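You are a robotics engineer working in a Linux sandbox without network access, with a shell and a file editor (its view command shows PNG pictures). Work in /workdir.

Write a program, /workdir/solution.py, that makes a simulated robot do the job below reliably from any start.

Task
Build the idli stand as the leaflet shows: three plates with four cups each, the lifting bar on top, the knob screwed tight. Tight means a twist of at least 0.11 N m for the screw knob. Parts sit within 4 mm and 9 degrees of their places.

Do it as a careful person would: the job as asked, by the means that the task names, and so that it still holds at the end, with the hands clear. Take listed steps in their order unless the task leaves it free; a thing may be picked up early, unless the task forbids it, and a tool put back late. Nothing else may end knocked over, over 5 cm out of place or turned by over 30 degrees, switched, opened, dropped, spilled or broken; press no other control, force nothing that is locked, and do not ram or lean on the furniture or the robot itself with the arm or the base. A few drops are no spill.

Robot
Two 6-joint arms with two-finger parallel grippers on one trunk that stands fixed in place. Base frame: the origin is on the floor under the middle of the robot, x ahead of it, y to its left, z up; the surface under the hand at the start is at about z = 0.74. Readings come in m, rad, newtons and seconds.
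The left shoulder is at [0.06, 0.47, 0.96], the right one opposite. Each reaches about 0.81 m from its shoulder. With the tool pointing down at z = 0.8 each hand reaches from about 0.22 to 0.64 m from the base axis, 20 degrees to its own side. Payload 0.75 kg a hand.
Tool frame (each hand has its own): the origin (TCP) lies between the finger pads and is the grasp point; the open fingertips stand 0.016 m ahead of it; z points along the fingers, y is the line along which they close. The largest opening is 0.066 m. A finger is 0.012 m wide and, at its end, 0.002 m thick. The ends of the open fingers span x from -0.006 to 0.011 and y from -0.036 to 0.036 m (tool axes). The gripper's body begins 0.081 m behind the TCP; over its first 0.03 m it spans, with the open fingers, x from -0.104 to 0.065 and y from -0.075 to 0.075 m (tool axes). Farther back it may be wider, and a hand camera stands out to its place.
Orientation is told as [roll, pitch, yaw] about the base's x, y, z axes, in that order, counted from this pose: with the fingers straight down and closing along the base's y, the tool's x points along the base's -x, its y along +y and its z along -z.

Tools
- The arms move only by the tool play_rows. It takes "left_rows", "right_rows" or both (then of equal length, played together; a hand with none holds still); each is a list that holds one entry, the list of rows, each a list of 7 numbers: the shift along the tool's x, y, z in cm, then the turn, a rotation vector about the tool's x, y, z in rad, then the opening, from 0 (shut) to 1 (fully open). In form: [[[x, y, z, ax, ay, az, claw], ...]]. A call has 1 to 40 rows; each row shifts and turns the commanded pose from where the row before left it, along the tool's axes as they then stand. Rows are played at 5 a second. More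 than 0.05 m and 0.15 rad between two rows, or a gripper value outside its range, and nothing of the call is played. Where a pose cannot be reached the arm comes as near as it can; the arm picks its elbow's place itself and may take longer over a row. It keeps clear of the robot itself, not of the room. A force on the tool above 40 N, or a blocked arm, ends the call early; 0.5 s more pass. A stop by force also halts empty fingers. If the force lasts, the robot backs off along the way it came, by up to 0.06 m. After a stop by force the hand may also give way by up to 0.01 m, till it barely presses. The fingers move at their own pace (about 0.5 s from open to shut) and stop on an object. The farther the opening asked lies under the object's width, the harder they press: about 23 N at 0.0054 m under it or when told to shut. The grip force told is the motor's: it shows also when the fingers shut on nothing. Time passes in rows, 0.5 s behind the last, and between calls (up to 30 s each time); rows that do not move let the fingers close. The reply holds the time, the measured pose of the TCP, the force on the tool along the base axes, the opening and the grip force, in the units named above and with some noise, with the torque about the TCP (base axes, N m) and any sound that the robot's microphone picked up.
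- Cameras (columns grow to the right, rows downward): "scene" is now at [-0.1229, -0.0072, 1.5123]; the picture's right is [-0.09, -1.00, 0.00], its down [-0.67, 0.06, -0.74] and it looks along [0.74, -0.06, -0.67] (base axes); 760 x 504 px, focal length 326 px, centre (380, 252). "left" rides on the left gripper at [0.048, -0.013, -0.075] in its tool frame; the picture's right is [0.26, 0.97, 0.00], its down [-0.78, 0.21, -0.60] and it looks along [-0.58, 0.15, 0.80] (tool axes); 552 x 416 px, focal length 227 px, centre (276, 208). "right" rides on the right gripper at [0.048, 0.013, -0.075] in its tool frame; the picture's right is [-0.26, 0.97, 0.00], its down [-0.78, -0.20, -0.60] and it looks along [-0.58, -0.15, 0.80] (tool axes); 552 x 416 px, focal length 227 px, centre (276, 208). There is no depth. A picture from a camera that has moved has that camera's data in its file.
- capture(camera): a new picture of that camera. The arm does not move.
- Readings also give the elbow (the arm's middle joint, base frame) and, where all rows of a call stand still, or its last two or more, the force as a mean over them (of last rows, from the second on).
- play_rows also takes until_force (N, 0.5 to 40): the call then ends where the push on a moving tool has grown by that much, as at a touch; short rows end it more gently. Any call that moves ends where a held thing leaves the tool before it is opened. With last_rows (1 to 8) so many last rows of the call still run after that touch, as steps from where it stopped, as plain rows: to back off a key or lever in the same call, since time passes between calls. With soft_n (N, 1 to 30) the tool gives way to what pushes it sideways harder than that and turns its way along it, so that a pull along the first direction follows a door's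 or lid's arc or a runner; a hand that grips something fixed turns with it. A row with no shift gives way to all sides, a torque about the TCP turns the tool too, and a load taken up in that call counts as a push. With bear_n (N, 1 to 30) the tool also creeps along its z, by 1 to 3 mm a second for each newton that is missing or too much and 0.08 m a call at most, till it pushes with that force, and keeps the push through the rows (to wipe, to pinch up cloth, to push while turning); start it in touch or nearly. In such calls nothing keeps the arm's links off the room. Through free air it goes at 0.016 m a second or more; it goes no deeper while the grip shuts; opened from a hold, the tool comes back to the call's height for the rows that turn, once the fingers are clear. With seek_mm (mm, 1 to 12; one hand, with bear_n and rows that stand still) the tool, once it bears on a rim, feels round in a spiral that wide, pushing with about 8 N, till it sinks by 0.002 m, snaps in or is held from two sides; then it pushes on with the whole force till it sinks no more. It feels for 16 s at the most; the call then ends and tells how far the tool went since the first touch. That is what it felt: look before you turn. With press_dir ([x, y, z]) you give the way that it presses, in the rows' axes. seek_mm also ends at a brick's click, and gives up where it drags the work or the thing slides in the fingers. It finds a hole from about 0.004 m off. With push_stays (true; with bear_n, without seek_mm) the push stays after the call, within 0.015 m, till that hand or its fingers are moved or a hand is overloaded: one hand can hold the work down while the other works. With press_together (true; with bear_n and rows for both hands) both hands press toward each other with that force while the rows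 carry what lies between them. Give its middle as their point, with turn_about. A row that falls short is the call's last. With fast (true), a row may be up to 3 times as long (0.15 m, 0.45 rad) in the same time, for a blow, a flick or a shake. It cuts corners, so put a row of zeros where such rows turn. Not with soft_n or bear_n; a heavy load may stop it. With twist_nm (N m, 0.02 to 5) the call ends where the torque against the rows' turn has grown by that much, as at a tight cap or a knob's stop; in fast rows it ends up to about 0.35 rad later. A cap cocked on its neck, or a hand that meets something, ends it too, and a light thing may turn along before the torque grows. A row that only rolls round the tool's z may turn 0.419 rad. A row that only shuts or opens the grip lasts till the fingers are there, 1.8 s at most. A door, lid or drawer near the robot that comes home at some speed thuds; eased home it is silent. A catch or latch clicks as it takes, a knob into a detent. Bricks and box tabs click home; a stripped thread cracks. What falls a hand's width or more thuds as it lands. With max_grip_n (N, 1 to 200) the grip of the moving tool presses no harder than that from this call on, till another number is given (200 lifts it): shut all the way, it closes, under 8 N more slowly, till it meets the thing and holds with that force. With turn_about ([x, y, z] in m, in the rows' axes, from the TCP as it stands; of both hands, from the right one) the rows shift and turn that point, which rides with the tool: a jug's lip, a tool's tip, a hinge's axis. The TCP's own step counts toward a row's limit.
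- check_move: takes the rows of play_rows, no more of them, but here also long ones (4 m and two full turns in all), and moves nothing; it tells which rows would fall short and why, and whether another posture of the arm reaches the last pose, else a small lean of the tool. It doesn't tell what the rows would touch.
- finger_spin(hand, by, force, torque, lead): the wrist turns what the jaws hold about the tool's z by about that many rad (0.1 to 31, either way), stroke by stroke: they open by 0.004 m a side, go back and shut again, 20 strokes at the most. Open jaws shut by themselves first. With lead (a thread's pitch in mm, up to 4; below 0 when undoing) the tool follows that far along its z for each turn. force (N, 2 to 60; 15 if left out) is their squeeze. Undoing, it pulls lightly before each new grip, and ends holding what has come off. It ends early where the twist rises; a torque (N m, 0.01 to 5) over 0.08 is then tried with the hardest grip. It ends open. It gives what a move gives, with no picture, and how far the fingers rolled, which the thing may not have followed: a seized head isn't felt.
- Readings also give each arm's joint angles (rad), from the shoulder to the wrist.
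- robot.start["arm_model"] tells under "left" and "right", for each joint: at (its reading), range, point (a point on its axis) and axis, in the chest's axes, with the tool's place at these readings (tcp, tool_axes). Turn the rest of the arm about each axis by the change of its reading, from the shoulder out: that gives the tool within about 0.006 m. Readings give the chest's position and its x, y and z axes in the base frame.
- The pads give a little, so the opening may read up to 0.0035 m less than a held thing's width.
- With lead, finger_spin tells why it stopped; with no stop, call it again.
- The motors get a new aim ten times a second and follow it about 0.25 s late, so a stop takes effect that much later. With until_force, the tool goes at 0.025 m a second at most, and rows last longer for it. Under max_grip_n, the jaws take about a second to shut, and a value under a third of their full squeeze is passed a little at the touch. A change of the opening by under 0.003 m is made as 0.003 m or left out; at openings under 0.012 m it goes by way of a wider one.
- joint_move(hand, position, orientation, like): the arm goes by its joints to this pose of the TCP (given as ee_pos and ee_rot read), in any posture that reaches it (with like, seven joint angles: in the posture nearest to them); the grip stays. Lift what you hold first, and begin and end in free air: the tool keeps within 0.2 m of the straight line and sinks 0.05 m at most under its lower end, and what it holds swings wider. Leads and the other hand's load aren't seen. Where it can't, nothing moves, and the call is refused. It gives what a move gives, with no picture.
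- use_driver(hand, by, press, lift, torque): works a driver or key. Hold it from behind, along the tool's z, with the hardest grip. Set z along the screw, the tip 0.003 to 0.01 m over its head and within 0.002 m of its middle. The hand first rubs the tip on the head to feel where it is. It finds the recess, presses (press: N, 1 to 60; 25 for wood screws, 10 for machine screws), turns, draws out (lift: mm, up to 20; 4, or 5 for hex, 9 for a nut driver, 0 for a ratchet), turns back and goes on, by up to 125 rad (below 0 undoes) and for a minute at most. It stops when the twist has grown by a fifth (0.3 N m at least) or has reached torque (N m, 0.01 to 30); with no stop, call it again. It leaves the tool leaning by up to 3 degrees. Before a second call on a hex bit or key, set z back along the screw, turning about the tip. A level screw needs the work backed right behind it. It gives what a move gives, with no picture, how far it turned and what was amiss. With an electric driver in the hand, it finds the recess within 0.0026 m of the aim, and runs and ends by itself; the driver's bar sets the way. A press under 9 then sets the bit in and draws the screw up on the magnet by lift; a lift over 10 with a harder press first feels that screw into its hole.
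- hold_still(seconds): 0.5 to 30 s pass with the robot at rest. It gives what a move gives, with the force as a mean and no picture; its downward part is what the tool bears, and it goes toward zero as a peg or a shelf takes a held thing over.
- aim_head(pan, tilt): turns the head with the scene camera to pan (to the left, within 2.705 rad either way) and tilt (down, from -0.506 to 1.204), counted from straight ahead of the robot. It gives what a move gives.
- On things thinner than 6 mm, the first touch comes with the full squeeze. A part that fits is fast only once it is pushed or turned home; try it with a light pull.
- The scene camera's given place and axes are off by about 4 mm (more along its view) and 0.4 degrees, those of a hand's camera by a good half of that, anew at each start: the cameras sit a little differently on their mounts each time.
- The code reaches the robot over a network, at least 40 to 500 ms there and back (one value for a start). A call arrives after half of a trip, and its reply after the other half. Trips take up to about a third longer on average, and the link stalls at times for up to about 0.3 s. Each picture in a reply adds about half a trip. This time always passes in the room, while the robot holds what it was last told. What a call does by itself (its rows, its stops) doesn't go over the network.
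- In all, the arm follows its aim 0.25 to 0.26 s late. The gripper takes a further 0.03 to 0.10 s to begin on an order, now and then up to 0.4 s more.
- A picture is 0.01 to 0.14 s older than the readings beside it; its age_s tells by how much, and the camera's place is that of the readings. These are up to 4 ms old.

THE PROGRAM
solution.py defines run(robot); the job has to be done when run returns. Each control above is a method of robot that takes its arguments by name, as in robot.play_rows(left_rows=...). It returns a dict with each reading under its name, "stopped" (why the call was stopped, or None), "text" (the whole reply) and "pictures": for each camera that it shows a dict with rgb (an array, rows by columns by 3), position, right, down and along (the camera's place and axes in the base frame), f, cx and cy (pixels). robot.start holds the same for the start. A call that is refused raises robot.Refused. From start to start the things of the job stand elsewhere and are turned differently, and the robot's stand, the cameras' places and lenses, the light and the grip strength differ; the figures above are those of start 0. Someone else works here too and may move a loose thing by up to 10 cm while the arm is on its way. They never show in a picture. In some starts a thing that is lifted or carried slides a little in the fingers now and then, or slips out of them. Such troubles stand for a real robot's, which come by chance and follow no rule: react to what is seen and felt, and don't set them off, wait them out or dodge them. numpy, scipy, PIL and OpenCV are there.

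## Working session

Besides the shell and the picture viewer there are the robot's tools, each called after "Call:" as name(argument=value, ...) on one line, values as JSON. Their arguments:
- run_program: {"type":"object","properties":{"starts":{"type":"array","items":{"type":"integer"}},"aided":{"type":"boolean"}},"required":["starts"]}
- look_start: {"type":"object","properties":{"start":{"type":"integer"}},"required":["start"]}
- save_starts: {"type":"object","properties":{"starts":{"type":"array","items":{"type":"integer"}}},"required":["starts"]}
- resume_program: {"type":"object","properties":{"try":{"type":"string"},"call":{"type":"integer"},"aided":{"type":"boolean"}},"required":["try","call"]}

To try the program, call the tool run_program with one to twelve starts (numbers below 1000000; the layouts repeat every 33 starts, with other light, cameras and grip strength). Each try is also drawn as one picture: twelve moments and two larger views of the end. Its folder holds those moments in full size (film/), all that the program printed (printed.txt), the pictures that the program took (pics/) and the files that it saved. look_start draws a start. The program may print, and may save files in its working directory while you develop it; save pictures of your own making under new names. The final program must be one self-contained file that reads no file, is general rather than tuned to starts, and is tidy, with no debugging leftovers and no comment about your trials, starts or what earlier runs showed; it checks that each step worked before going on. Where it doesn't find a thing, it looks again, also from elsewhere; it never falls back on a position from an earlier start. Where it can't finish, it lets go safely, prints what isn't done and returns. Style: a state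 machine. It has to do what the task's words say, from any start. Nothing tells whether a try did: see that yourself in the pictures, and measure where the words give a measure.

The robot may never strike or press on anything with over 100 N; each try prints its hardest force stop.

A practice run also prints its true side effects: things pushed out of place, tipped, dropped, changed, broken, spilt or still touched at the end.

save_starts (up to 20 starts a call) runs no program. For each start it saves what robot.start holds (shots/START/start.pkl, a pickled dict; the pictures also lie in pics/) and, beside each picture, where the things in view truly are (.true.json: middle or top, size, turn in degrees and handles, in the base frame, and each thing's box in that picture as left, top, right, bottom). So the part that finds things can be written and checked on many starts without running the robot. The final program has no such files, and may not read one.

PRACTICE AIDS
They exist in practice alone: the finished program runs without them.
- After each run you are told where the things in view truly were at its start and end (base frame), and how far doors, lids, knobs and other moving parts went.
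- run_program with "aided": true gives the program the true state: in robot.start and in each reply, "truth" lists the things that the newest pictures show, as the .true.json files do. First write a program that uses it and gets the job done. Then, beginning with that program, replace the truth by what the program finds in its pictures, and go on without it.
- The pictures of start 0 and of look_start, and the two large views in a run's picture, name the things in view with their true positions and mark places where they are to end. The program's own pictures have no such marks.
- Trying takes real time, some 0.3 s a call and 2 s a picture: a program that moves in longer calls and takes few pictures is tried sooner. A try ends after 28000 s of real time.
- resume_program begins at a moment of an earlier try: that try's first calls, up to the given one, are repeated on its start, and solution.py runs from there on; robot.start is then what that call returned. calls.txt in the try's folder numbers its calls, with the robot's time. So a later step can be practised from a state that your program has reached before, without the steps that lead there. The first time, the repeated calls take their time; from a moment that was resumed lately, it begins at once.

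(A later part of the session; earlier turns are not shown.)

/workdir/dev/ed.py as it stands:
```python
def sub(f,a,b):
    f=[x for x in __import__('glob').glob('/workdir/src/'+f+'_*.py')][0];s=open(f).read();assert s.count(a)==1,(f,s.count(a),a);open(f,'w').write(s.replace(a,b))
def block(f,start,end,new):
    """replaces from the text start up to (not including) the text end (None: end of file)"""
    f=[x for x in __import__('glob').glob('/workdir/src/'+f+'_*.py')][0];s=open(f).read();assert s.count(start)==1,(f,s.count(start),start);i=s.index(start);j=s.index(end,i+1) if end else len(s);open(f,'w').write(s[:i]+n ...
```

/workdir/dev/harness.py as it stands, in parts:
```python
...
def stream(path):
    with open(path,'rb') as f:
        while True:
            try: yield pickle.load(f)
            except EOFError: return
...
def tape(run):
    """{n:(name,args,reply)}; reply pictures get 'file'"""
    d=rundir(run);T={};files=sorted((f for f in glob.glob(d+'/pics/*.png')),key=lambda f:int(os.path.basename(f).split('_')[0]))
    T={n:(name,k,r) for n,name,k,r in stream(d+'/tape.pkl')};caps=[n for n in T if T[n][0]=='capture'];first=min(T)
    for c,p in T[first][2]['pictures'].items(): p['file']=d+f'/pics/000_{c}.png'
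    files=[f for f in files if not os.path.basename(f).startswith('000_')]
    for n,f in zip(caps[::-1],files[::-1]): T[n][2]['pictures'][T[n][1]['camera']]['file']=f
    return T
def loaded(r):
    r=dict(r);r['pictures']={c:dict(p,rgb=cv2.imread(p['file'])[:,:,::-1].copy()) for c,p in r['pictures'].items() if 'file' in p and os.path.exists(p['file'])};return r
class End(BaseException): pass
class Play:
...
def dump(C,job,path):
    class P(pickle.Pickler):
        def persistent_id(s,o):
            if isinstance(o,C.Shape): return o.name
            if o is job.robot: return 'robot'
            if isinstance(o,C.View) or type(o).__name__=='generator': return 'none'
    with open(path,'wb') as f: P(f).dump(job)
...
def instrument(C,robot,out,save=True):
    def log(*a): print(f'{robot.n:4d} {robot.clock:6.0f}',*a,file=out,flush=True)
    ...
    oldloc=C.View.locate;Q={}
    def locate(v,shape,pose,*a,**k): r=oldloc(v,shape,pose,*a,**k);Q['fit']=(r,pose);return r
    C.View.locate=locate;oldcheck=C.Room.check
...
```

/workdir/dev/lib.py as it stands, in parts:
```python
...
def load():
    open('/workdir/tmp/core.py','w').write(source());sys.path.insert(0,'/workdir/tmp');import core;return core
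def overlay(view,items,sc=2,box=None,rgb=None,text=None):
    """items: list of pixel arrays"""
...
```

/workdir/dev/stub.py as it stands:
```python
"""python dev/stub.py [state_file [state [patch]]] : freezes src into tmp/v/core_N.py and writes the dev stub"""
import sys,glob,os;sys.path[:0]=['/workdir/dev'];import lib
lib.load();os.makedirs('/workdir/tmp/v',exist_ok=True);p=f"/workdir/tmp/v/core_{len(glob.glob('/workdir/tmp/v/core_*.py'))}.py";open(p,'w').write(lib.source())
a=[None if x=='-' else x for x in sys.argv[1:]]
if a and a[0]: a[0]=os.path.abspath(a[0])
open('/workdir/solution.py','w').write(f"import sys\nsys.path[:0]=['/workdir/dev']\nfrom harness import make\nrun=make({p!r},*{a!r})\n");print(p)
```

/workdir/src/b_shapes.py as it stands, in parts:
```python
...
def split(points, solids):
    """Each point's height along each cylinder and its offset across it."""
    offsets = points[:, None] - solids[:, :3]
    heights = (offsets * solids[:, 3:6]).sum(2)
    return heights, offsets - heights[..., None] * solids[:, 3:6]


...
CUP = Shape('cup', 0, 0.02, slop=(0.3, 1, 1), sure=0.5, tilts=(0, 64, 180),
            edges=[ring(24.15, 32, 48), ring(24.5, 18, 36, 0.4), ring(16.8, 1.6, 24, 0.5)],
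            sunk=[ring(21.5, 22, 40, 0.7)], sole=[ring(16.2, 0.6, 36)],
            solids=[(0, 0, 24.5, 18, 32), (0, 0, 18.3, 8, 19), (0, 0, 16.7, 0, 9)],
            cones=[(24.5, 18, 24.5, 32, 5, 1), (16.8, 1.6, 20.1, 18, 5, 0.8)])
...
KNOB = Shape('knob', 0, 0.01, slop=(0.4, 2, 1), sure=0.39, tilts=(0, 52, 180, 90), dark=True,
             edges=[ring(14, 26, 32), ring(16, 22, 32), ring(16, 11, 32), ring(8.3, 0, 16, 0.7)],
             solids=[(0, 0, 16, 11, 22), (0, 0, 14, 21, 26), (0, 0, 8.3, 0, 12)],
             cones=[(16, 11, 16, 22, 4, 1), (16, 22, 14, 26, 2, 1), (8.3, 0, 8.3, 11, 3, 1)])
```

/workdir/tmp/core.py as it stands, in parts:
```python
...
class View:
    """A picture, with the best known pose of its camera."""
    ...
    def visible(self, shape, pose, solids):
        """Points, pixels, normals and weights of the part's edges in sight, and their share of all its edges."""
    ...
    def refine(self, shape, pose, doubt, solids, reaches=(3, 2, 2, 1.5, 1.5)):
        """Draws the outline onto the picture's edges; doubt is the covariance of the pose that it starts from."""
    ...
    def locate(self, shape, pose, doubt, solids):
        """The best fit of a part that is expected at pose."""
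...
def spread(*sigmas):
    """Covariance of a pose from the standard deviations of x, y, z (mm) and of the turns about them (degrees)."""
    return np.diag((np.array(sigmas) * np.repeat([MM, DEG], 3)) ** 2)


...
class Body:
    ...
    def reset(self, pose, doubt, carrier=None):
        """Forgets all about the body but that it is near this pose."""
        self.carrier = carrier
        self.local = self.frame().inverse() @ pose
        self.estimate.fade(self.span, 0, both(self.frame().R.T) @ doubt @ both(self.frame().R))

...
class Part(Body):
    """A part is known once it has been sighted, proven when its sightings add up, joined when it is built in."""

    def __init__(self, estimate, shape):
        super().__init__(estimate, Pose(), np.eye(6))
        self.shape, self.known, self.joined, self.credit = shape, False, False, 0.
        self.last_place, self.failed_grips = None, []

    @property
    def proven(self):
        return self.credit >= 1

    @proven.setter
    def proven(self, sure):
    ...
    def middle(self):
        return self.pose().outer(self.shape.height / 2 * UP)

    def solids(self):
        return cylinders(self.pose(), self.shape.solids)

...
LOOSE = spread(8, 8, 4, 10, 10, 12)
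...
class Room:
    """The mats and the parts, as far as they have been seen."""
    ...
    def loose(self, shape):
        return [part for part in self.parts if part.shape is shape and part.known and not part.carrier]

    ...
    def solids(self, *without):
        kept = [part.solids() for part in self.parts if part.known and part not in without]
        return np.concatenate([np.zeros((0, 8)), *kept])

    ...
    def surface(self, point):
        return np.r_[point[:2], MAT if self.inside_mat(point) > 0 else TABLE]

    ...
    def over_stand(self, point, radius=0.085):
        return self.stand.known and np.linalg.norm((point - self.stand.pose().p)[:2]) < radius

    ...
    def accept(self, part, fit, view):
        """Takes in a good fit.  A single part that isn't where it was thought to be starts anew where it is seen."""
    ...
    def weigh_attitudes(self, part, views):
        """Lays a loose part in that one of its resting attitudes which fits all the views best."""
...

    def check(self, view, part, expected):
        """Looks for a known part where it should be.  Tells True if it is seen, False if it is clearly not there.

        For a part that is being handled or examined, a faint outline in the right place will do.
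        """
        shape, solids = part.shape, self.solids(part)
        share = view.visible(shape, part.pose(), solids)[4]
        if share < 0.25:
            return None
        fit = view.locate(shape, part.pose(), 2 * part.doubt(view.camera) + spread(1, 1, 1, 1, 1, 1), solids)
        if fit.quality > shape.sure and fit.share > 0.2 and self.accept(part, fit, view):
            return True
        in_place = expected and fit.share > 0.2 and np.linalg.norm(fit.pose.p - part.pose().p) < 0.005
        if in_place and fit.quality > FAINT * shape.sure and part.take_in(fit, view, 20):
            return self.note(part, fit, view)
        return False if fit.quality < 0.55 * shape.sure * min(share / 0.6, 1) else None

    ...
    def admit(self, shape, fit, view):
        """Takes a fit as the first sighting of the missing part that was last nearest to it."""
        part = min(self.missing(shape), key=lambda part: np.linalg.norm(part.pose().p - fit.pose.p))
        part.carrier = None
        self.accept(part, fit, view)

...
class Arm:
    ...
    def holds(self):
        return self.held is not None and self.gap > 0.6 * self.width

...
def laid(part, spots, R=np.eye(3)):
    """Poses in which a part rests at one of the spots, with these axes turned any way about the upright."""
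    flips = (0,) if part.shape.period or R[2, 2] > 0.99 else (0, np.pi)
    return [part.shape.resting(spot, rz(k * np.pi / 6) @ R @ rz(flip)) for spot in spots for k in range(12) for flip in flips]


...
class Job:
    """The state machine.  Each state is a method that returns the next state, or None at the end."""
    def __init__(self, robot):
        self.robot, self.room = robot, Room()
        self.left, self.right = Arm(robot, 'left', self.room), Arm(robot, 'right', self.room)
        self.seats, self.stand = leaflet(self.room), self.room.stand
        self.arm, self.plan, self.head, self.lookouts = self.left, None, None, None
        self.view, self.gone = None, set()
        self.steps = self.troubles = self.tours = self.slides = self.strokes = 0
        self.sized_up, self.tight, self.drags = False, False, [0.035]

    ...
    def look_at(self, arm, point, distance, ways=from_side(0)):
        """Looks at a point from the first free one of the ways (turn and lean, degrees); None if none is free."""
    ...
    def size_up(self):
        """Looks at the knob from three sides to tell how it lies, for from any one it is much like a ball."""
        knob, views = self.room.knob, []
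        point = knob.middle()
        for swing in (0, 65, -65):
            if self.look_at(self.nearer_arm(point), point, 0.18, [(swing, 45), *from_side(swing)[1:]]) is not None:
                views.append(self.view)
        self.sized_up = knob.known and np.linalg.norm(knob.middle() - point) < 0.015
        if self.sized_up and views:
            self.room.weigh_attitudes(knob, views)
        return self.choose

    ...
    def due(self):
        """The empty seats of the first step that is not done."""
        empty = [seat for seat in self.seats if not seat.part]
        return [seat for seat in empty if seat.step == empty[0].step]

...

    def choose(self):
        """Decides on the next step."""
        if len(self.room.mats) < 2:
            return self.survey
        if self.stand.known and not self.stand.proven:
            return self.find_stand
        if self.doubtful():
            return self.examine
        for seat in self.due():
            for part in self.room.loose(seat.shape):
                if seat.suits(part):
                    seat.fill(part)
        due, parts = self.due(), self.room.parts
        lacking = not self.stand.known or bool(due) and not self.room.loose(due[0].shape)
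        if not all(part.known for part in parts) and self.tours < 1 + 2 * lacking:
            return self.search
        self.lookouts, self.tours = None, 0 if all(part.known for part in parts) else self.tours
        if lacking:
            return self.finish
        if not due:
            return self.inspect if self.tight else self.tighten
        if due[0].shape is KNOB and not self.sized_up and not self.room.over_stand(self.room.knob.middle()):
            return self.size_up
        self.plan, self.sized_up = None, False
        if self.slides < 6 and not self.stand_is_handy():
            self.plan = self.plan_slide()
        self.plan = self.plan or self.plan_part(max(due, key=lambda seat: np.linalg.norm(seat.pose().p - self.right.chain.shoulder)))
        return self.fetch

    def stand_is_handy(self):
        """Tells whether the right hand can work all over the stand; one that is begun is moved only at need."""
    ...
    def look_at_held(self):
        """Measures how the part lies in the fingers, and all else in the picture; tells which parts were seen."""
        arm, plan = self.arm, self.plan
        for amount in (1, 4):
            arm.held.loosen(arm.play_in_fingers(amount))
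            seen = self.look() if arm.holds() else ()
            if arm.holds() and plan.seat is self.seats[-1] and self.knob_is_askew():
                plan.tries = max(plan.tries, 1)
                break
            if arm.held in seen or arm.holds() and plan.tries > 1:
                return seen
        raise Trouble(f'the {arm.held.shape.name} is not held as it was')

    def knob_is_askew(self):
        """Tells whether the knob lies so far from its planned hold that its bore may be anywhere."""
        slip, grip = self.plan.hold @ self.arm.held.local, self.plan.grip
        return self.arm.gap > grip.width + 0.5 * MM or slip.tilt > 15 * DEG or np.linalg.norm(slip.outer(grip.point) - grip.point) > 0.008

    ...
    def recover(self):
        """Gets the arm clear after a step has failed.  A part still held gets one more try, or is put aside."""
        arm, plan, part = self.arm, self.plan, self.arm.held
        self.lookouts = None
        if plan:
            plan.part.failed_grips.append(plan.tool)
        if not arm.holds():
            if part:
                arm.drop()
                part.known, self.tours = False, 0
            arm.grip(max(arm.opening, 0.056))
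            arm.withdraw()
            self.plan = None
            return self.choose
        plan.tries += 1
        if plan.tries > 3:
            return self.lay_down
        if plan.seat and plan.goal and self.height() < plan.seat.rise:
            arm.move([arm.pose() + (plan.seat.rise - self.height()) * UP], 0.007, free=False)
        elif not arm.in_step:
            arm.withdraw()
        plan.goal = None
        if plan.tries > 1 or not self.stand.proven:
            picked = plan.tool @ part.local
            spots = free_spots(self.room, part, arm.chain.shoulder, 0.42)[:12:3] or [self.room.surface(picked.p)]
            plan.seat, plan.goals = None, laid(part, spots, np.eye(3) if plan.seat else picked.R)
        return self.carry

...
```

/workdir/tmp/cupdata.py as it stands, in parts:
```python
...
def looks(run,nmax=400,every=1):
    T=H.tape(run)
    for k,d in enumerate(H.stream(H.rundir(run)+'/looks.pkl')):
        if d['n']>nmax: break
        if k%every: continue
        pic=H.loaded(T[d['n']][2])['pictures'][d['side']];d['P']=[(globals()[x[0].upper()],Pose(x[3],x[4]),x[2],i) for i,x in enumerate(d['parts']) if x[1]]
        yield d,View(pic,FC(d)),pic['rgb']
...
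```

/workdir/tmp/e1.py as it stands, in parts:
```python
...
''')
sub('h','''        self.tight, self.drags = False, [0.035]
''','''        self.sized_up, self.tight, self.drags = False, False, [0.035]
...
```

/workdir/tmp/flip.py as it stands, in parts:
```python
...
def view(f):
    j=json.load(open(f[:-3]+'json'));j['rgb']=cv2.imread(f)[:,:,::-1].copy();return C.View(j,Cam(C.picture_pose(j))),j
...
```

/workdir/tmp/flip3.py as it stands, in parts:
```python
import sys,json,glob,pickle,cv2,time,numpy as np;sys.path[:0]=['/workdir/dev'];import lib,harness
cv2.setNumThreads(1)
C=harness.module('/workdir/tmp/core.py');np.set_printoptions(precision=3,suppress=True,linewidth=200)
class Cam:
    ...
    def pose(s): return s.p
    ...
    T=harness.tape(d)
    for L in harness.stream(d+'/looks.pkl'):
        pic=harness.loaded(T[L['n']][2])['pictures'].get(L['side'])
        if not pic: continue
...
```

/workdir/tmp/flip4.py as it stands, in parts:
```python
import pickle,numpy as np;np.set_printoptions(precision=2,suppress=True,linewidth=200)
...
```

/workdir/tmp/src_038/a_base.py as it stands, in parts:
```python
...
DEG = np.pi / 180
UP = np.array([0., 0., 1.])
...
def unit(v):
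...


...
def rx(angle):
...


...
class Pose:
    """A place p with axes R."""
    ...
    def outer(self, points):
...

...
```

```bash
cd /workdir && for i in $(seq 60); do [ -f tmp/fa.pkl ] && break; sleep 3; done; cat tmp/fa.txt; python tmp/flip4.py
```

```text
1086 time 0.15954058122020182
held 274 q [0.48 0.55 0.69] diff [-0.71 -0.56 -0.41 -0.25 -0.05  0.01]
    037_start134 254 q 0.57 flip [0.5  0.58] share 0.79 [0.9 0.8] elev 79 dist 0.13 tilt 18
    037_start134 257 q 0.56 flip [0.43 0.55] share 0.74 [0.96 0.88] elev 78 dist 0.13 tilt 5
    037_start137 114 q 0.67 flip [0.45 0.62] share 0.74 [0.93 0.83] elev 78 dist 0.13 tilt 7
    037_start148 313 q 0.50 flip [0.27 0.45] share 0.58 [0.84 0.56] elev 2 dist 0.10 tilt 0
    037_start148 187 q 0.53 flip [0.45 0.47] share 0.61 [0.87 0.72] elev 11 dist 0.10 tilt 0
    037_start32 338 q 0.52 flip [0.27 0.46] share 0.64 [0.88 0.8 ] elev 26 dist 0.11 tilt 32
    037_start65 301 q 0.54 flip [0.33 0.47] share 0.68 [0.89 0.74] elev 16 dist 0.11 tilt 6
loose 447 q [0.54 0.63 0.75] diff [-0.87 -0.48 -0.27 -0.08 -0.01  0.12]
    037_start113 37 q 0.67 flip [0.77 0.78] share 1.00 [1. 1.] elev 61 dist 0.22 tilt 5
    037_start148 20 q 0.64 flip [0.69 0.69] share 1.00 [1. 1.] elev 85 dist 0.27 tilt 9
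    037_start113 20 q 0.75 flip [0.76 0.75] share 1.00 [1. 1.] elev 81 dist 0.26 tilt 0
    037_start113 39 q 0.80 flip [0.79 0.74] share 1.00 [1. 1.] elev 66 dist 0.22 tilt 4
    037_start148 39 q 0.71 flip [0.71 0.57] share 1.00 [1. 1.] elev 72 dist 0.27 tilt 6
    021_start11 35 q 0.69 flip [0.59 0.68] share 1.00 [1. 1.] elev 67 dist 0.21 tilt 0
    037_start141 20 q 0.64 flip [0.6  0.63] share 1.00 [1. 1.] elev 83 dist 0.27 tilt 5
seated 303 q [0.52 0.59 0.71] diff [-0.8  -0.51 -0.2  -0.04  0.05  0.13]
    037_start134 378 q 0.54 flip [0.57 0.67] share 0.76 [0.73 0.95] elev 73 dist 0.19 tilt 0
    037_start113 348 q 0.69 flip [0.67 0.75] share 0.38 [0.37 0.32] elev 69 dist 0.22 tilt 0
    037_start144 255 q 0.67 flip [0.72 0.29] share 0.59 [0.36 0.66] elev 38 dist 0.17 tilt 1
    037_start65 446 q 0.63 flip [0.38 0.69] share 0.68 [0.73 0.73] elev 88 dist 0.18 tilt 1
    037_start148 272 q 0.63 flip [0.68 0.31] share 0.54 [0.36 0.62] elev 34 dist 0.17 tilt 1
    037_start112 386 q 0.61 flip [0.66 0.53] share 0.78 [0.82 0.83] elev 89 dist 0.18 tilt 1
    037_start134 398 q 0.66 flip [0.67 0.7 ] share 0.36 [0.31 0.31] elev 66 dist 0.19 tilt 1
side 36 q [0.43 0.48 0.59] diff [-0.42 -0.38 -0.26 -0.07  0.02  0.05]
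    037_start134 41 q 0.42 flip [0.47 0.38] share 1.00 [1. 1.] elev 32 dist 0.21 tilt 58
    021_start11 45 q 0.43 flip [0.4  0.32] share 1.00 [1. 1.] elev 0 dist 0.20 tilt 64
    021_start11 330 q 0.47 flip [0.18 0.43] share 1.00 [1. 1.] elev 2 dist 0.16 tilt 65
    037_start32 331 q 0.65 flip [0.6  0.57] share 0.99 [0.93 0.95] elev 50 dist 0.21 tilt 33
    037_start112 303 q 0.49 flip [0.29 0.4 ] share 1.00 [1. 1.] elev 2 dist 0.16 tilt 63
    021_start11 319 q 0.51 flip [0.31 0.39] share 1.00 [1. 1.] elev 1 dist 0.16 tilt 64
    037_start134 43 q 0.48 flip [0.3  0.32] share 1.00 [1. 1.] elev 66 dist 0.22 tilt 57
down 27 q [0.64 0.71 0.74] diff [-0.3  -0.18 -0.08 -0.03 -0.01 -0.01]
    037_start65 158 q 0.62 flip [0.61 0.61] share 0.87 [0.89 0.89] elev 69 dist 0.18 tilt 176
    021_start11 393 q 0.69 flip [0.66 0.67] share 1.00 [1. 1.] elev 65 dist 0.18 tilt 177
    021_start11 415 q 0.72 flip [0.69 0.69] share 1.00 [1. 1.] elev 65 dist 0.18 tilt 177
    021_start11 405 q 0.71 flip [0.67 0.68] share 1.00 [1. 1.] elev 65 dist 0.18 tilt 177
    021_start11 367 q 0.71 flip [0.67 0.67] share 1.00 [1. 1.] elev 66 dist 0.18 tilt 178
    021_start11 399 q 0.71 flip [0.67 0.67] share 1.00 [1. 1.] elev 65 dist 0.18 tilt 177
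    021_start11 387 q 0.72 flip [0.68 0.68] share 1.00 [1. 1.] elev 65 dist 0.18 tilt 177
```

```bash
cd /workdir && grep -n "tilt 1[5-8][0-9]" runs/033*/log.txt runs/037*/log.txt | cut -c1-170; awk '$1>=140 && $1<=200' runs/037_start65/log.txt | grep -v move | cut -c1-170; ls runs/037_start65/state_1[4-9]*; grep -n "def viewpoint" -A14 src/f_arm.py; grep -n "def take" -A22 src/f_arm.py
```

```text
runs/033_start70/log.txt:234: 213    509 choose -> fetch cpu 15.0 K5 at [0.314 0.189 0.775] tilt 179 left lean 135 worth 2.3 seat None
runs/033_start70/log.txt:263: 234    574 choose -> fetch cpu 15.1 K5 at [0.309 0.179 0.775] tilt 177 left lean 129 worth 2.2 seat None
runs/033_start70/log.txt:357: 318    810 choose -> fetch cpu 10.5 K5 at [ 0.457 -0.035  0.766] tilt 178 left lean 123 worth 1.5 seat None
runs/033_start70/log.txt:425: 379    973 choose -> fetch cpu 11.3 K5 at [ 0.421 -0.02   0.767] tilt 178 left lean 135 worth 1.6 seat None
runs/033_start70/log.txt:455: 401   1039 choose -> fetch cpu 15.1 K5 at [0.311 0.18  0.776] tilt 179 left lean 135 worth 2.1 seat None
runs/033_start71/log.txt:367: 312    837 choose -> fetch cpu 8.9 K5 at [ 0.582 -0.245  0.776] tilt 180 right lean 129 worth 1.0 seat None
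runs/033_start71/log.txt:472: 401   1077 choose -> fetch cpu 17.5 K5 at [ 0.395 -0.28   0.776] tilt 179 right lean 135 worth 1.9 seat None
runs/033_start74/log.txt:312: 274    659 choose -> fetch cpu 13.9 K5 at [ 0.468 -0.404  0.767] tilt 178 right lean 135 worth 0.4 seat None
runs/033_start74/log.txt:341: 295    723 choose -> fetch cpu 13.6 K5 at [ 0.472 -0.395  0.768] tilt 178 right lean 135 worth 0.1 seat None
runs/033_start74/log.txt:378: 324    815 choose -> fetch cpu 13.1 K5 at [ 0.428 -0.471  0.767] tilt 177 right lean 135 worth 0.0 seat None
runs/033_start77/log.txt:383: 347    834 choose -> fetch cpu 15.7 K5 at [0.329 0.18  0.775] tilt 178 left lean 135 worth 2.2 seat None
runs/033_start77/log.txt:412: 368    894 choose -> fetch cpu 15.5 K5 at [0.322 0.178 0.775] tilt 176 left lean 135 worth 2.0 seat None
runs/033_start78/log.txt:276: 257    640 choose -> fetch cpu 8.9 K5 at [0.478 0.061 0.766] tilt 179 left lean 135 worth 1.3 seat None
runs/037_start65/log.txt:423: 338    946 choose -> fetch cpu 8.7 C9 at [ 0.424 -0.283  0.782] tilt 176 right lean 129 worth 1.5 seat None
 141    404 recover -> choose cpu 0.0 
 141    404 choose -> search cpu 0.0 
 144    411    look r S0:86/2.5 P1:73/2.3 C8:60 C7:61/1.3
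 144    411 search -> choose cpu 3.7 
 144    411 choose -> search cpu 0.0 
 146    419    look r S0:69/2.6 P1:72/1.3 C7:67 C8:68/2.0
 146    419 search -> choose cpu 3.8 
 146    419 choose -> search cpu 0.0 
 149    432    look l S0:62/1.6 P1:80/1.2 C8:73 C7:68/1.4
 149    432 search -> choose cpu 3.8 
 149    432 choose -> search cpu 0.0 
 151    440    look l S0:70 P1:80 B4:55/1.2 C8:68/1.2 C7:56 C6:66/3.9
 151    440 search -> choose cpu 3.4 
 151    440 choose -> examine cpu 0.0 
 154    452    look r C6:75/2.3 c9?:19/18.5 c17?:39/1.7 C10:63/1.9 C12:68/1.2
 154    452 examine -> choose cpu 3.1 
 154    452 choose -> search cpu 0.0 
 156    457    look r P1:83 C10:65 C14:67
 156    457 search -> choose cpu 2.2 
 156    457 choose -> examine cpu 0.0 
 158    462    look r C6:74/3.1 C9:58/2.7 c17?:45/2.8 C10:58/1.5 C12:66
 158    462 examine -> choose cpu 0.5 
 158    462 choose -> fetch cpu 0.2 C6 at [ 0.391 -0.321  0.749] tilt 1 right lean 40 worth 3.6 seat 4
 160    468    look r P1:68 S0:64 C6:76/2.9 C9:62 C10:67/1.5
 163    477 fetch -> carry cpu 0.5 gap 47.4 F [ 0.6  0.3 -3.6]
 164    477    look r C6:78/1.6 P1:62 s0?:44 C9:66 C10:63 c7?:33
 166    485    look r S0:75/1.2 P1:84/1.6 C6:70 C7:65
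 166    485 carry -> lower cpu 2.8 gap 47.4 F [ 6.3  3.4 -2.4]
 168    490 lower -> let_go cpu 0.0 
 170    495 let_go -> verify cpu 0.0 
 171    495    look r S0:70/1.3 P1:79 C6:78/1.7 C7:73 C8:71/1.4
 171    495 verify -> choose cpu 0.4 miss 0.0 0.0mm 0.0deg
 171    495 choose -> fetch cpu 0.2 C10 at [ 0.567 -0.29   0.75 ] tilt 1 right lean 40 worth 3.8 seat 3
 174    506    look r C10:73/1.6 c14?:40 C17:64 C11:64/2.4 C13:63/1.9 c16?:45
 178    516 fetch -> carry cpu 0.7 gap 47.6 F [ 0.1 -0.4 -3.3]
 179    516    look r C10:63 C14:68 C17:68 C11:66 C12:59
 181    527    look r P1:86 C10:68 C8:65/1.8 C7:59
 181    527 carry -> lower cpu 4.3 gap 47.6 F [-2.4 -6.6  0.9]
 184    533 lower -> let_go cpu 0.0 
 186    539 let_go -> verify cpu 0.0 
 187    539    look r S0:70/1.3 P1:72 C10:65/2.3 C8:69 C6:56 c7?:46
 187    539 verify -> choose cpu 0.6 miss 0.0 0.0mm 0.0deg
 187    539 choose -> fetch cpu 0.4 P2 at [0.43  0.38  0.751] tilt 0 left lean 55 worth 3.3 seat 5
 190    553    look l P2:87 P3:58/1.4
 193    561 fetch -> carry cpu 0.5 gap 20.7 F [-0.2 -0.5 -4.7]
 194    561    look l P2:71 p3?:48
 197    576    look l P2:63
 198    576 carry -> thread cpu 6.1 gap 20.7 F [ 3.9 -9.5 -0.4]
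runs/037_start65/state_141.pkl
runs/037_start65/state_144.pkl
runs/037_start65/state_146.pkl
runs/037_start65/state_149.pkl
runs/037_start65/state_151.pkl
runs/037_start65/state_154.pkl
runs/037_start65/state_156.pkl
runs/037_start65/state_158.pkl
runs/037_start65/state_163.pkl
runs/037_start65/state_171.pkl
runs/037_start65/state_178.pkl
runs/037_start65/state_187.pkl
runs/037_start65/state_193.pkl
96:    def viewpoint(self, point, R, distance):
97-        """The tool's pose with these axes from which the camera sees a point clear of the fingers."""
98-        return Pose(point - R @ (distance * self.SIGHT + self.mount.p), R)
99-
100-    def trace(self, poses, start=None, straight=True):
101-        """Legs (arrays of joint readings) through the poses, or None where one is out of reach."""
102-        q, legs = self.wrist.q if start is None else start, []
103-        for pose in poses:
104-            here, end = self.wrist.pose(q), self.posture(pose)
105-            if end is None:
106-                return None
107-            twist = pose - here
108-            shares = np.linspace(0, 1, 3 + int(np.linalg.norm(twist[:3]) / 0.012 + np.abs(end - q).max() / 0.1))
109-            between = [self.wrist.reading(here.moved(s * twist)) if straight else q + s * (end - q) for s in shares[1:-1]]
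110-            if any(step is None for step in between):
345:    def take(self, part, pose):
346-        """Notes that the fingers have closed on a part, which is now near this pose."""
347-        self.held, self.wrist.load, self.width = part, part.shape.mass, self.gap
348-        part.reset(pose, self.play_in_fingers(1.2), self.wrist)
349-
350-    def holds(self):
351-        return self.held is not None and self.gap > 0.6 * self.width
352-
353-    def drop(self):
354-        """Notes that the held part is no longer held."""
355-        part, pose = self.held, self.held.pose()
356-        self.held, self.wrist.load = None, 0.
357-        part.reset(pose, spread(2, 2, 2, 4, 4, 4))
358-        part.last_place = part.middle()
359-
360-    def tool_for(self, pose):
361-        """The tool's pose that brings the held part to this pose."""
362-        return pose @ self.held.local.inverse()
```

```bash
cd /workdir && python - <<'EOF'
import sys;sys.path[:0]=['/workdir/dev']
from ed import sub
sub('d','''    """A part is known once it has been sighted, proven when its sightings add up, joined when it is built in."""
''','''    """A part is known once it has been sighted, proven when its sightings add up, joined when it is built in.

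    It is sized as long as there is no doubt which way up it lies.
    """
''')
sub('d',"self.last_place, self.failed_grips = None, []","self.sized, self.last_place, self.failed_grips = shape is not KNOB, None, []")
sub('e','''        if fit.quality > shape.sure and fit.share > 0.2 and self.accept(part, fit, view):
''','''        if expected and shape is CUP and self.overturn(view, part, fit.quality):
            return None
        if fit.quality > shape.sure and fit.share > 0.2 and self.accept(part, fit, view):
''')
sub('e','''    def check(self, view, part, expected):
''','''    def overturn(self, view, cup, quality):
        """Takes a cup for turned over, about its middle or its wide band, if so it fits far better; tells whether."""
        turned = [cup.pose() @ Pose(2 * height * UP, rx(np.pi)) for height in (0.016, 0.025)]
        kept, *fits = [view.locate(CUP, pose, spread(3, 3, 4, 4, 4, 1), self.solids(cup)) for pose in (cup.pose(), *turned)]
        for fit in sorted(fits, key=lambda fit: -fit.quality):
            if fit.share > 0.5 and fit.quality > max(quality + 0.17, kept.quality + 0.17, CUP.sure):
                cup.reset(fit.pose, LOOSE / 4, cup.carrier)
                cup.sized = False
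                return True
        return False

    def check(self, view, part, expected):
''')
sub('e','''        part.carrier = None
        self.accept''','''        part.carrier, part.sized = None, part.sized and part.last_place is None
        self.accept''')
sub('h',"self.sized_up, self.tight, self.drags = False, False, [0.035]","self.tight, self.drags = False, [0.035]")
sub('h','''        """Looks at the knob from three sides to tell how it lies, for from any one it is much like a ball."""
        knob, views = self.room.knob, []
        point = knob.middle()
''','''        """Looks at a round part from three sides, and from low down, for one view does not tell how it lies."""
        part, views = self.unsized()[0], []
        point = part.middle()
''')
sub('h','''        self.sized_up = knob.known and np.linalg.norm(knob.middle() - point) < 0.015
        if self.sized_up and views:
            self.room.weigh_attitudes(knob, views)
''','''        part.sized = part.known and np.linalg.norm(part.middle() - point) < 0.015
        if part.sized and views:
            self.room.weigh_attitudes(part, views)
''')
sub('h','''    def choose(self):
''','''    def unsized(self):
        """The round parts on the table that are due and may lie any way up."""
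        parts = self.room.loose(self.due()[0].shape)
        return [part for part in parts if not (part.sized or part.shape.period or self.room.over_stand(part.middle()))]

    def choose(self):
''')
sub('h','''        if due[0].shape is KNOB and not self.sized_up and not self.room.over_stand(self.room.knob.middle()):
            return self.size_up
        self.plan, self.sized_up = None, False
''','''        if self.unsized():
            return self.size_up
        self.plan = None
''')
sub('h','''self.right.chain.shoulder)))
        return self.fetch
''','''self.right.chain.shoulder)))
        self.plan.part.sized = False
        return self.fetch
''')
sub('h',"if arm.holds() and plan.seat is self.seats[-1] and self.knob_is_askew():","if arm.holds() and self.is_askew():")
sub('h','''    def knob_is_askew(self):
        """Tells whether the knob lies so far from its planned hold that its bore may be anywhere."""
        slip, grip = self.plan.hold @ self.arm.held.local, self.plan.grip
''','''    def is_askew(self):
        """Tells whether the held part turns out to be wrong way up, or the knob so cocked that its bore may be anywhere."""
        slip, grip = self.plan.hold @ self.arm.held.local, self.plan.grip
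        if self.plan.seat is not self.seats[-1]:
            return slip.tilt > 90 * DEG and self.plan.tries < 2
''')
sub('h','''            plan.seat, plan.goals = None, laid(part, spots, np.eye(3) if plan.seat else picked.R)
''','''            upright = plan.seat and (plan.hold @ part.local).tilt < 90 * DEG
            plan.seat, plan.goals = None, laid(part, spots, np.eye(3) if upright else picked.R)
''')
import lib;lib.load()
EOF
grep -n "def tilt" -A3 src/a_base.py
cat > tmp/flip5.py <<'EOF'
exec(open('/workdir/tmp/flip3.py').read().split('out=[]')[0])
out=[];N=0
for d in sys.argv[2:]:
    T=harness.tape(d)
    for L in harness.stream(d+'/looks.pkl'):
        pic=harness.loaded(T[L['n']][2])['pictures'].get(L['side'])
        if not pic: continue
        cam,tool=C.Pose(*L['cam']),C.Pose(*L['tool']);room=C.Room()
        for p,(n,k,s,x,R) in zip(room.parts,L['parts']): p.local=C.Pose(x,R);p.known=k;p.seen=s
        cups=sorted([p for p in room.parts if p.shape is C.CUP and p.known],key=lambda p:np.linalg.norm(p.middle()-(tool.p+.03*tool.axis)))[:2]
        V=None
        for p in cups:
            if np.linalg.norm(p.middle()-cam.p)>.28: continue
            V=V or C.View(pic,Cam(cam,tool,L['gap']));pose=p.pose()
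            if V.visible(C.CUP,pose,room.solids(p))[4]<.25: continue
            f=V.locate(C.CUP,pose,C.spread(1.5,1.5,1.5,2,2,1),room.solids(p));N+=1
            if room.overturn(V,p,f.quality):
                g=V.refine(C.CUP,p.pose(),C.SNUG,room.solids(p));ray=C.unit(cam.p-pose.outer(.02*C.UP))
                print(d.split('/')[-1],L['n'],p.seen,cups.index(p),f'q {f.quality:.2f} {g.quality:.2f} share {g.share:.2f} tilt {pose.tilt/C.DEG:.0f} z {pose.p[2]:.3f} elev {np.degrees(np.arcsin(abs(ray@pose.axis))):.0f}',flush=True)
                out.append(lib.overlay(V,[(V.visible(C.CUP,pose,[])[1],(0,255,0)),(V.visible(C.CUP,p.pose(),[])[1],(0,0,255))],2,'auto',text=f"{d[-8:]} {L['n']}"));p.local=pose
print(N,'checks');pickle.dump(out,open(sys.argv[1],'wb'))
EOF
export OMP_NUM_THREADS=1 OPENBLAS_NUM_THREADS=1
(timeout 560 python tmp/flip5.py tmp/fa.pkl /workdir/runs/037_* > tmp/fa.txt 2>&1 &) ; timeout 560 python tmp/flip5.py tmp/fb.pkl /workdir/runs/033_* /workdir/runs/021_start11; for i in $(seq 90); do grep -q checks tmp/fa.txt && break; sleep 3; done; cat tmp/fa.txt
```

```text
105:    def tilt(self):
106-        return np.arccos(np.clip(self.R[2, 2], -1, 1))
107-
108-
557 checks
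1268 checks
```

```bash
cd /workdir
cat > tmp/p_flip.py <<'EOF'
import harness
C.Part.sized=True
oldchoose=C.Job.choose;S=dict(first=True,job=None)
def choose(s):
    cup=s.room.parts[9];S['job']=s
    if S['first']:
        S['first']=False;s.room.knob.sized=False
        cup.reset(C.Pose(s.room.surface(cup.middle())),C.spread(3,3,2,4,4,4));cup.sized=MODE!='size'
    if cup.joined:
        s.look_at(s.right,cup.middle(),.17,C.SIDEWAYS);raise harness.End('joined')
    return oldchoose(s)
C.Job.choose=choose
oldbest=C.best_plan
def best(arm,part,holds,opening,goals,rise,seat=None,**k):
    if seat and part is not arm.room.parts[9]: return None
    if seat and MODE in('held','verify') and not part.failed_grips: holds=[h for h in holds if h[0].R[0,2]<-.2] or holds
    return oldbest(arm,part,holds,opening,goals,rise,seat,**k)
C.best_plan=best
oldover=C.Room.overturn
def over(room,view,cup,q):
    if not cup.failed_grips and (MODE=='held' and not cup.carrier or MODE=='verify' and not isinstance(cup.carrier,C.Part)): return False
    r=oldover(room,view,cup,q)
    if r: C.log('   OVERTURN',room.parts.index(cup),f'{q:.2f}',cup.pose().p,cup.pose().tilt/C.DEG)
    return r
C.Room.overturn=over
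oldw=C.Room.weigh_attitudes
def w(room,part,views):
    a=part.pose();oldw(room,part,views);C.log('   WEIGH',len(views),a.p,round(a.tilt/C.DEG),'->',part.pose().p,round(part.pose().tilt/C.DEG))
C.Room.weigh_attitudes=w
EOF
for m in size fetch held verify; do (echo "MODE='$m'"; cat tmp/p_flip.py) > tmp/p_flip_$m.py; done
python dev/stub.py runs/037_start65/state_158.pkl choose /workdir/tmp/p_flip_size.py
```

```text
/workdir/tmp/v/core_19.py
```

Call:
resume_program(try="037_start65", call=158, aided=true)

```text
start 65: the program ran to its end; ended at 603 s after 45 calls; force stops 0; side effects: none; picture: runs/039_start65/film.png
truly, at the start (base frame, m): idli stand middle [0.541, -0.059, 0.841], turned -90.0 degrees; idli plate middle [0.678, 0.376, 0.774], turned 180.0 degrees; idli cup middle [0.417, -0.198, 0.765], turned -90.0 degrees; idli cup middle [0.368, -0.446, 0.756], turned -143.0 degrees; idli cup middle [0.478, -0.292, 0.765], turned 8.0 degrees; idli cup middle [0.497, -0.198, 0.765], turned -90.0 degrees; idli plate middle [0.623, 0.154, 0.774], turned -79.0 degrees; idli cup middle [0.571, -0.287, 0.765], turned 164.0 degrees; idli cup middle [0.464, -0.429, 0.761], turned 172.0 degrees; idli cup middle [0.396, -0.318, 0.765], turned -119.0 degrees; idli cup middle [0.538, -0.449, 0.756], turned -179.0 degrees; idli plate middle [0.43, 0.38, 0.774], turned -158.0 degrees; idli cup middle [0.577, -0.362, 0.765], turned -90.0 degrees; idli cup middle [0.731, -0.177, 0.756], turned -173.0 degrees; idli cup middle [0.742, -0.3, 0.756], turned 169.0 degrees; idli cup middle [0.7, -0.444, 0.756], turned 121.0 degrees
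truly, at the end (base frame, m): idli stand middle [0.41, -0.063, 0.841], turned -41.0 degrees; idli plate middle [0.678, 0.376, 0.774], turned 180.0 degrees; idli cup middle [0.456, -0.055, 0.768], turned -52.0 degrees; idli cup middle [0.368, -0.446, 0.756], turned -143.0 degrees; idli cup middle [0.416, -0.11, 0.768], turned -71.0 degrees; idli cup middle [0.404, -0.015, 0.768], turned -84.0 degrees; idli plate middle [0.41, -0.063, 0.791], turned -126.0 degrees; idli cup middle [0.464, -0.429, 0.761], turned 172.0 degrees; idli cup middle [0.393, -0.321, 0.765], turned -122.0 degrees; idli cup middle [0.538, -0.449, 0.756], turned -179.0 degrees; idli plate middle [0.43, 0.38, 0.774], turned -158.0 degrees; idli cup middle [0.577, -0.362, 0.765], turned -90.0 degrees; idli cup middle [0.731, -0.177, 0.756], turned -173.0 degrees; idli cup middle [0.742, -0.3, 0.756], turned 169.0 degrees; lifting bar middle [0.492, 0.155, 0.755], turned -90.0 degrees; screw knob middle [0.404, 0.239, 0.762], turned -169.0 degrees
END joined
seated 4 tight False troubles 2 real 162 cpu 17
```

```bash
cd /workdir && grep -v move runs/039_start65/log.txt | cut -c1-150; python dev/stub.py runs/037_start65/state_158.pkl choose /workdir/tmp/p_flip_held.py
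```

```text
 158      0 choose -> size_up cpu 0.0 
 160    466    look r C6:80/1.6 c9?:60/20.4 C14:66/2.0 C16:53
 162    470    look r P1:51 S0:60 C6:68/3.1 c9?:34/13.1 C14:67/1.8 C10:67 c7?:37
 165    484    look r c9?:41/8.0 C6:71/2.7 C13:60/1.8 C17:50/1.7 C14:57 C12:61
 165    484    WEIGH 3 [ 0.425 -0.284  0.749] 0 -> [ 0.425 -0.283  0.781] 179
 165    484 size_up -> choose cpu 2.0 
 165    484 choose -> fetch cpu 3.4 C9 at [ 0.425 -0.283  0.781] tilt 179 right lean 129 worth 0.4 seat None
 168    499    look r P1:82/1.8 C6:66/2.1 C9:54/5.9 C8:76/1.2
 172    509 fetch -> carry cpu 0.7 gap 47.6 F [ 2.6 -0.1 -4.7]
 173    509    look r P1:81 C9:44/6.2 C6:66/2.4 C10:65 C14:78 C7:70 C8:71
 176    524    look r C9:40/7.3 C6:71 c10?:40/2.2 C13:68/2.1 C17:77/1.6 C12:64 c15?:33/3.6
 176    524 carry -> set_down cpu 3.3 gap 47.6 F [0.9 1.3 1.1]
 177    528 set_down -> let_go cpu 0.0 
 180    533    look r C9:41/12.7 C6:57/1.5 C10:53/1.7 C13:63 C17:83 c14?:35 C12:52
 180    533 let_go -> choose cpu 0.6 
 180    533 choose -> size_up cpu 0.0 
 183    544    look r C6:78/1.3 C9:35/2.3 C10:53/1.4 C14:67 C7:65
 185    549    look r P1:68 S0:64 C6:76 C9:38/9.5 C10:71/1.5 c7?:43 c15?:41 c8?:24
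 188    562    look r C9:40/2.5 C6:70/2.0 C13:62/1.4 c10?:49/1.8 c17?:46/2.1 c14?:47 C12:61
 188    562    WEIGH 3 [ 0.405 -0.239  0.763] 62 -> [ 0.405 -0.239  0.763] 63
 188    562 size_up -> choose cpu 2.4 
 188    562 choose -> fetch cpu 0.2 C9 at [ 0.405 -0.239  0.763] tilt 63 right lean 32 worth 3.3 seat 4
 190    570    look r C9:34/1.3 C6:81/2.1 C10:83/1.8 C14:71 c17?:42/2.1 C12:65/1.4
 193    578 fetch -> carry cpu 0.6 gap 47.8 F [-0.9 -0.1 -3.6]
 194    578    look r C9:36/9.8 C10:83 c14?:49 c17?:30
 196    588    look r P1:73 C9:35/3.6 C7:79/1.3 B4:53
 196    588 carry -> lower cpu 1.8 gap 47.6 F [ 6.9  4.7 -2.5]
 198    593 lower -> let_go cpu 0.0 
 200    598 let_go -> verify cpu 0.0 
 201    598    look r S0:63 P1:78 C9:49/11.3 C7:81/1.5 B4:46
 201    598 verify -> choose cpu 0.5 miss 0.0 0.0mm 0.0deg
 203    602    look r S0:68/1.4 P1:76/1.4 C9:33/14.6 C7:73
/workdir/tmp/v/core_20.py
```

Call:
resume_program(try="037_start65", call=158, aided=true)

```text
start 65: the program ran to its end; ended at 617 s after 52 calls; force stops 0; side effects: none; picture: runs/040_start65/film.png
truly, at the start (base frame, m): idli stand middle [0.541, -0.059, 0.841], turned -90.0 degrees; idli plate middle [0.678, 0.376, 0.774], turned 180.0 degrees; idli cup middle [0.417, -0.198, 0.765], turned -90.0 degrees; idli cup middle [0.368, -0.446, 0.756], turned -143.0 degrees; idli cup middle [0.478, -0.292, 0.765], turned 8.0 degrees; idli cup middle [0.497, -0.198, 0.765], turned -90.0 degrees; idli plate middle [0.623, 0.154, 0.774], turned -79.0 degrees; idli cup middle [0.571, -0.287, 0.765], turned 164.0 degrees; idli cup middle [0.464, -0.429, 0.761], turned 172.0 degrees; idli cup middle [0.396, -0.318, 0.765], turned -119.0 degrees; idli cup middle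 [0.538, -0.449, 0.756], turned -179.0 degrees; idli plate middle [0.43, 0.38, 0.774], turned -158.0 degrees; idli cup middle [0.577, -0.362, 0.765], turned -90.0 degrees; idli cup middle [0.731, -0.177, 0.756], turned -173.0 degrees; idli cup middle [0.742, -0.3, 0.756], turned 169.0 degrees; idli cup middle [0.7, -0.444, 0.756], turned 121.0 degrees
truly, at the end (base frame, m): idli stand middle [0.41, -0.063, 0.841], turned -41.0 degrees; idli plate middle [0.678, 0.376, 0.774], turned 180.0 degrees; idli cup middle [0.457, -0.056, 0.768], turned -53.0 degrees; idli cup middle [0.368, -0.446, 0.756], turned -143.0 degrees; idli cup middle [0.416, -0.109, 0.768], turned -157.0 degrees; idli cup middle [0.405, -0.015, 0.768], turned -85.0 degrees; idli plate middle [0.41, -0.063, 0.791], turned -127.0 degrees; idli cup middle [0.464, -0.429, 0.761], turned 172.0 degrees; idli cup middle [0.393, -0.321, 0.765], turned -122.0 degrees; idli cup middle [0.538, -0.449, 0.756], turned -179.0 degrees; idli plate middle [0.43, 0.38, 0.774], turned -158.0 degrees; idli cup middle [0.577, -0.362, 0.765], turned -90.0 degrees; idli cup middle [0.731, -0.177, 0.756], turned -173.0 degrees; idli cup middle [0.742, -0.3, 0.756], turned 169.0 degrees; lifting bar middle [0.492, 0.155, 0.755], turned -90.0 degrees; screw knob middle [0.404, 0.239, 0.762], turned -169.0 degrees
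fetch: the cup is not where it was
END joined
seated 4 tight False troubles 3 real 166 cpu 16
```

```bash
cd /workdir && grep -v "move\|look " runs/040_start65/log.txt | cut -c1-150; python - <<'EOF'
s=open('/workdir/dev/harness.py').read()
s=s.replace("r=oldloc(v,shape,pose,*a,**k);Q['fit']=(r,pose);return r","r=oldloc(v,shape,pose,*a,**k);Q.setdefault('fit',(r,pose));return r");open('/workdir/dev/harness.py','w').write(s)
EOF
grep "look " runs/040_start65/log.txt | head -3 | cut -c1-150
```

```text
 158      0 choose -> fetch cpu 0.1 C9 at [ 0.425 -0.284  0.749] tilt 0 right lean 32 worth 3.5 seat 4
 160    467    OVERTURN 9 0.50 [ 0.425 -0.282  0.78 ] 178.31176669222873
 160    467 fetch RAISED Trouble('the cup is not where it was')
 162    472 recover -> choose cpu 0.0 
 162    472 choose -> examine cpu 0.0 
 164    477 examine -> choose cpu 0.5 
 164    477 choose -> size_up cpu 0.0 
 171    499    WEIGH 3 [ 0.425 -0.283  0.781] 179 -> [ 0.425 -0.282  0.78 ] 179
 171    499 size_up -> choose cpu 1.7 
 171    499 choose -> fetch cpu 3.2 C9 at [ 0.425 -0.282  0.78 ] tilt 179 right lean 129 worth 0.3 seat None
 178    524 fetch -> carry cpu 0.5 gap 47.8 F [ 2.5  1.5 -4.9]
 182    539 carry -> set_down cpu 2.6 gap 47.6 F [ 2.3  3.4 -4.9]
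 183    543 set_down -> let_go cpu 0.0 
 186    547 let_go -> choose cpu 0.6 
 186    547 choose -> examine cpu 0.0 
 188    555 examine -> choose cpu 0.5 
 188    555 choose -> size_up cpu 0.0 
 195    577    WEIGH 3 [ 0.407 -0.237  0.763] 62 -> [ 0.406 -0.237  0.763] 62
 195    577 size_up -> choose cpu 2.2 
 195    577 choose -> fetch cpu 0.1 C9 at [ 0.406 -0.237  0.763] tilt 62 right lean 40 worth 3.5 seat 4
 200    594 fetch -> carry cpu 0.6 gap 47.4 F [-0.7 -0.2 -3.1]
 203    603 carry -> lower cpu 1.9 gap 47.4 F [ 6.3  3.7 -2.1]
 205    608 lower -> let_go cpu 0.0 
 207    613 let_go -> verify cpu 0.0 
 208    613 verify -> choose cpu 0.4 miss 0.0 0.0mm 0.0deg
 160    467    look r P1:64 S0:57 C6:78/3.2 c9?:79/18.8 C14:68/1.7 C10:62 c7?:42 c11?:36 c8?:48/1.3
 164    477    look r C6:75/2.4 C9:61/2.1 c17?:41/2.4 C10:62/2.4 C12:71/1.3
 166    481    look r C6:78/1.3 C9:79/1.4 C14:65 C7:58
```

```bash
cd /workdir && sed -i "s/S\['first'\]=False;/S['first']=False;cup.failed_grips=[];/; s/h\[0\].R\[0,2\]<-.2/-.2<h[0].R[0,2]<.3/" tmp/p_flip.py && cat >> tmp/p_flip.py <<'EOF'
oldlook=C.Job.look
def look(s):
    cup=s.room.parts[9]
    if MODE in('held','verify') and not cup.failed_grips and not cup.carrier and s.plan and s.plan.part is cup:
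        before=cup.pose();r=oldlook(s);cup.known=True;cup.reset(C.Pose([.425,-.2825,.749-.016]),C.spread(1,1,1,1,1,1));return r|{cup}
    if MODE=='verify' and not cup.failed_grips and cup.carrier is s.arm.wrist:
        cup.known=False;r=oldlook(s);cup.known=True;return r|{cup}
    return oldlook(s)
C.Job.look=look
oldc2=C.Job.choose
def c2(s):
    if S['first']:
        r=oldc2(s);cup=s.room.parts[9];d=C.Pose([.425,-.2825,.749-.016]).p-cup.pose().p;cup.reset(cup.pose()+d,C.spread(1,1,1,1,1,1));s.plan.tool=s.plan.tool+d;return r
    return oldc2(s)
if MODE in('held','verify'): C.Job.choose=c2
EOF
for m in held verify; do (echo "MODE='$m'"; cat tmp/p_flip.py) > tmp/p_flip_$m.py; done
python dev/stub.py runs/037_start65/state_158.pkl choose /workdir/tmp/p_flip_held.py
```

```text
/workdir/tmp/v/core_21.py
```

Call:
resume_program(try="037_start65", call=158, aided=true)

```text
start 65: the program ran to its end; ended at 703 s after 87 calls; force stops 0; side effects: none; picture: runs/041_start65/film.png
truly, at the start (base frame, m): idli stand middle [0.541, -0.059, 0.841], turned -90.0 degrees; idli plate middle [0.678, 0.376, 0.774], turned 180.0 degrees; idli cup middle [0.417, -0.198, 0.765], turned -90.0 degrees; idli cup middle [0.368, -0.446, 0.756], turned -143.0 degrees; idli cup middle [0.478, -0.292, 0.765], turned 8.0 degrees; idli cup middle [0.497, -0.198, 0.765], turned -90.0 degrees; idli plate middle [0.623, 0.154, 0.774], turned -79.0 degrees; idli cup middle [0.571, -0.287, 0.765], turned 164.0 degrees; idli cup middle [0.464, -0.429, 0.761], turned 172.0 degrees; idli cup middle [0.396, -0.318, 0.765], turned -119.0 degrees; idli cup middle [0.538, -0.449, 0.756], turned -179.0 degrees; idli plate middle [0.43, 0.38, 0.774], turned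 -158.0 degrees; idli cup middle [0.577, -0.362, 0.765], turned -90.0 degrees; idli cup middle [0.731, -0.177, 0.756], turned -173.0 degrees; idli cup middle [0.742, -0.3, 0.756], turned 169.0 degrees; idli cup middle [0.7, -0.444, 0.756], turned 121.0 degrees
truly, at the end (base frame, m): idli stand middle [0.41, -0.063, 0.841], turned -41.0 degrees; idli plate middle [0.678, 0.376, 0.774], turned 180.0 degrees; idli cup middle [0.458, -0.057, 0.768], turned -54.0 degrees; idli cup middle [0.368, -0.446, 0.756], turned -143.0 degrees; idli cup middle [0.364, -0.068, 0.768], turned 113.0 degrees; idli cup middle [0.405, -0.015, 0.768], turned -86.0 degrees; idli plate middle [0.411, -0.063, 0.791], turned -129.0 degrees; idli cup middle [0.464, -0.429, 0.761], turned 172.0 degrees; idli cup middle [0.393, -0.321, 0.765], turned -122.0 degrees; idli cup middle [0.538, -0.449, 0.756], turned -179.0 degrees; idli plate middle [0.43, 0.38, 0.774], turned -158.0 degrees; idli cup middle [0.731, -0.177, 0.756], turned -173.0 degrees; idli cup middle [0.742, -0.3, 0.756], turned 169.0 degrees; idli cup middle [0.7, -0.444, 0.756], turned 121.0 degrees; lifting bar middle [0.492, 0.155, 0.755], turned -90.0 degrees; screw knob middle [0.404, 0.239, 0.762], turned -169.0 degrees
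verify: the cup does not sit right
carry: the cup is not held as it was
carry: the cup is not held as it was
END joined
seated 4 tight False troubles 5 real 279 cpu 36
```

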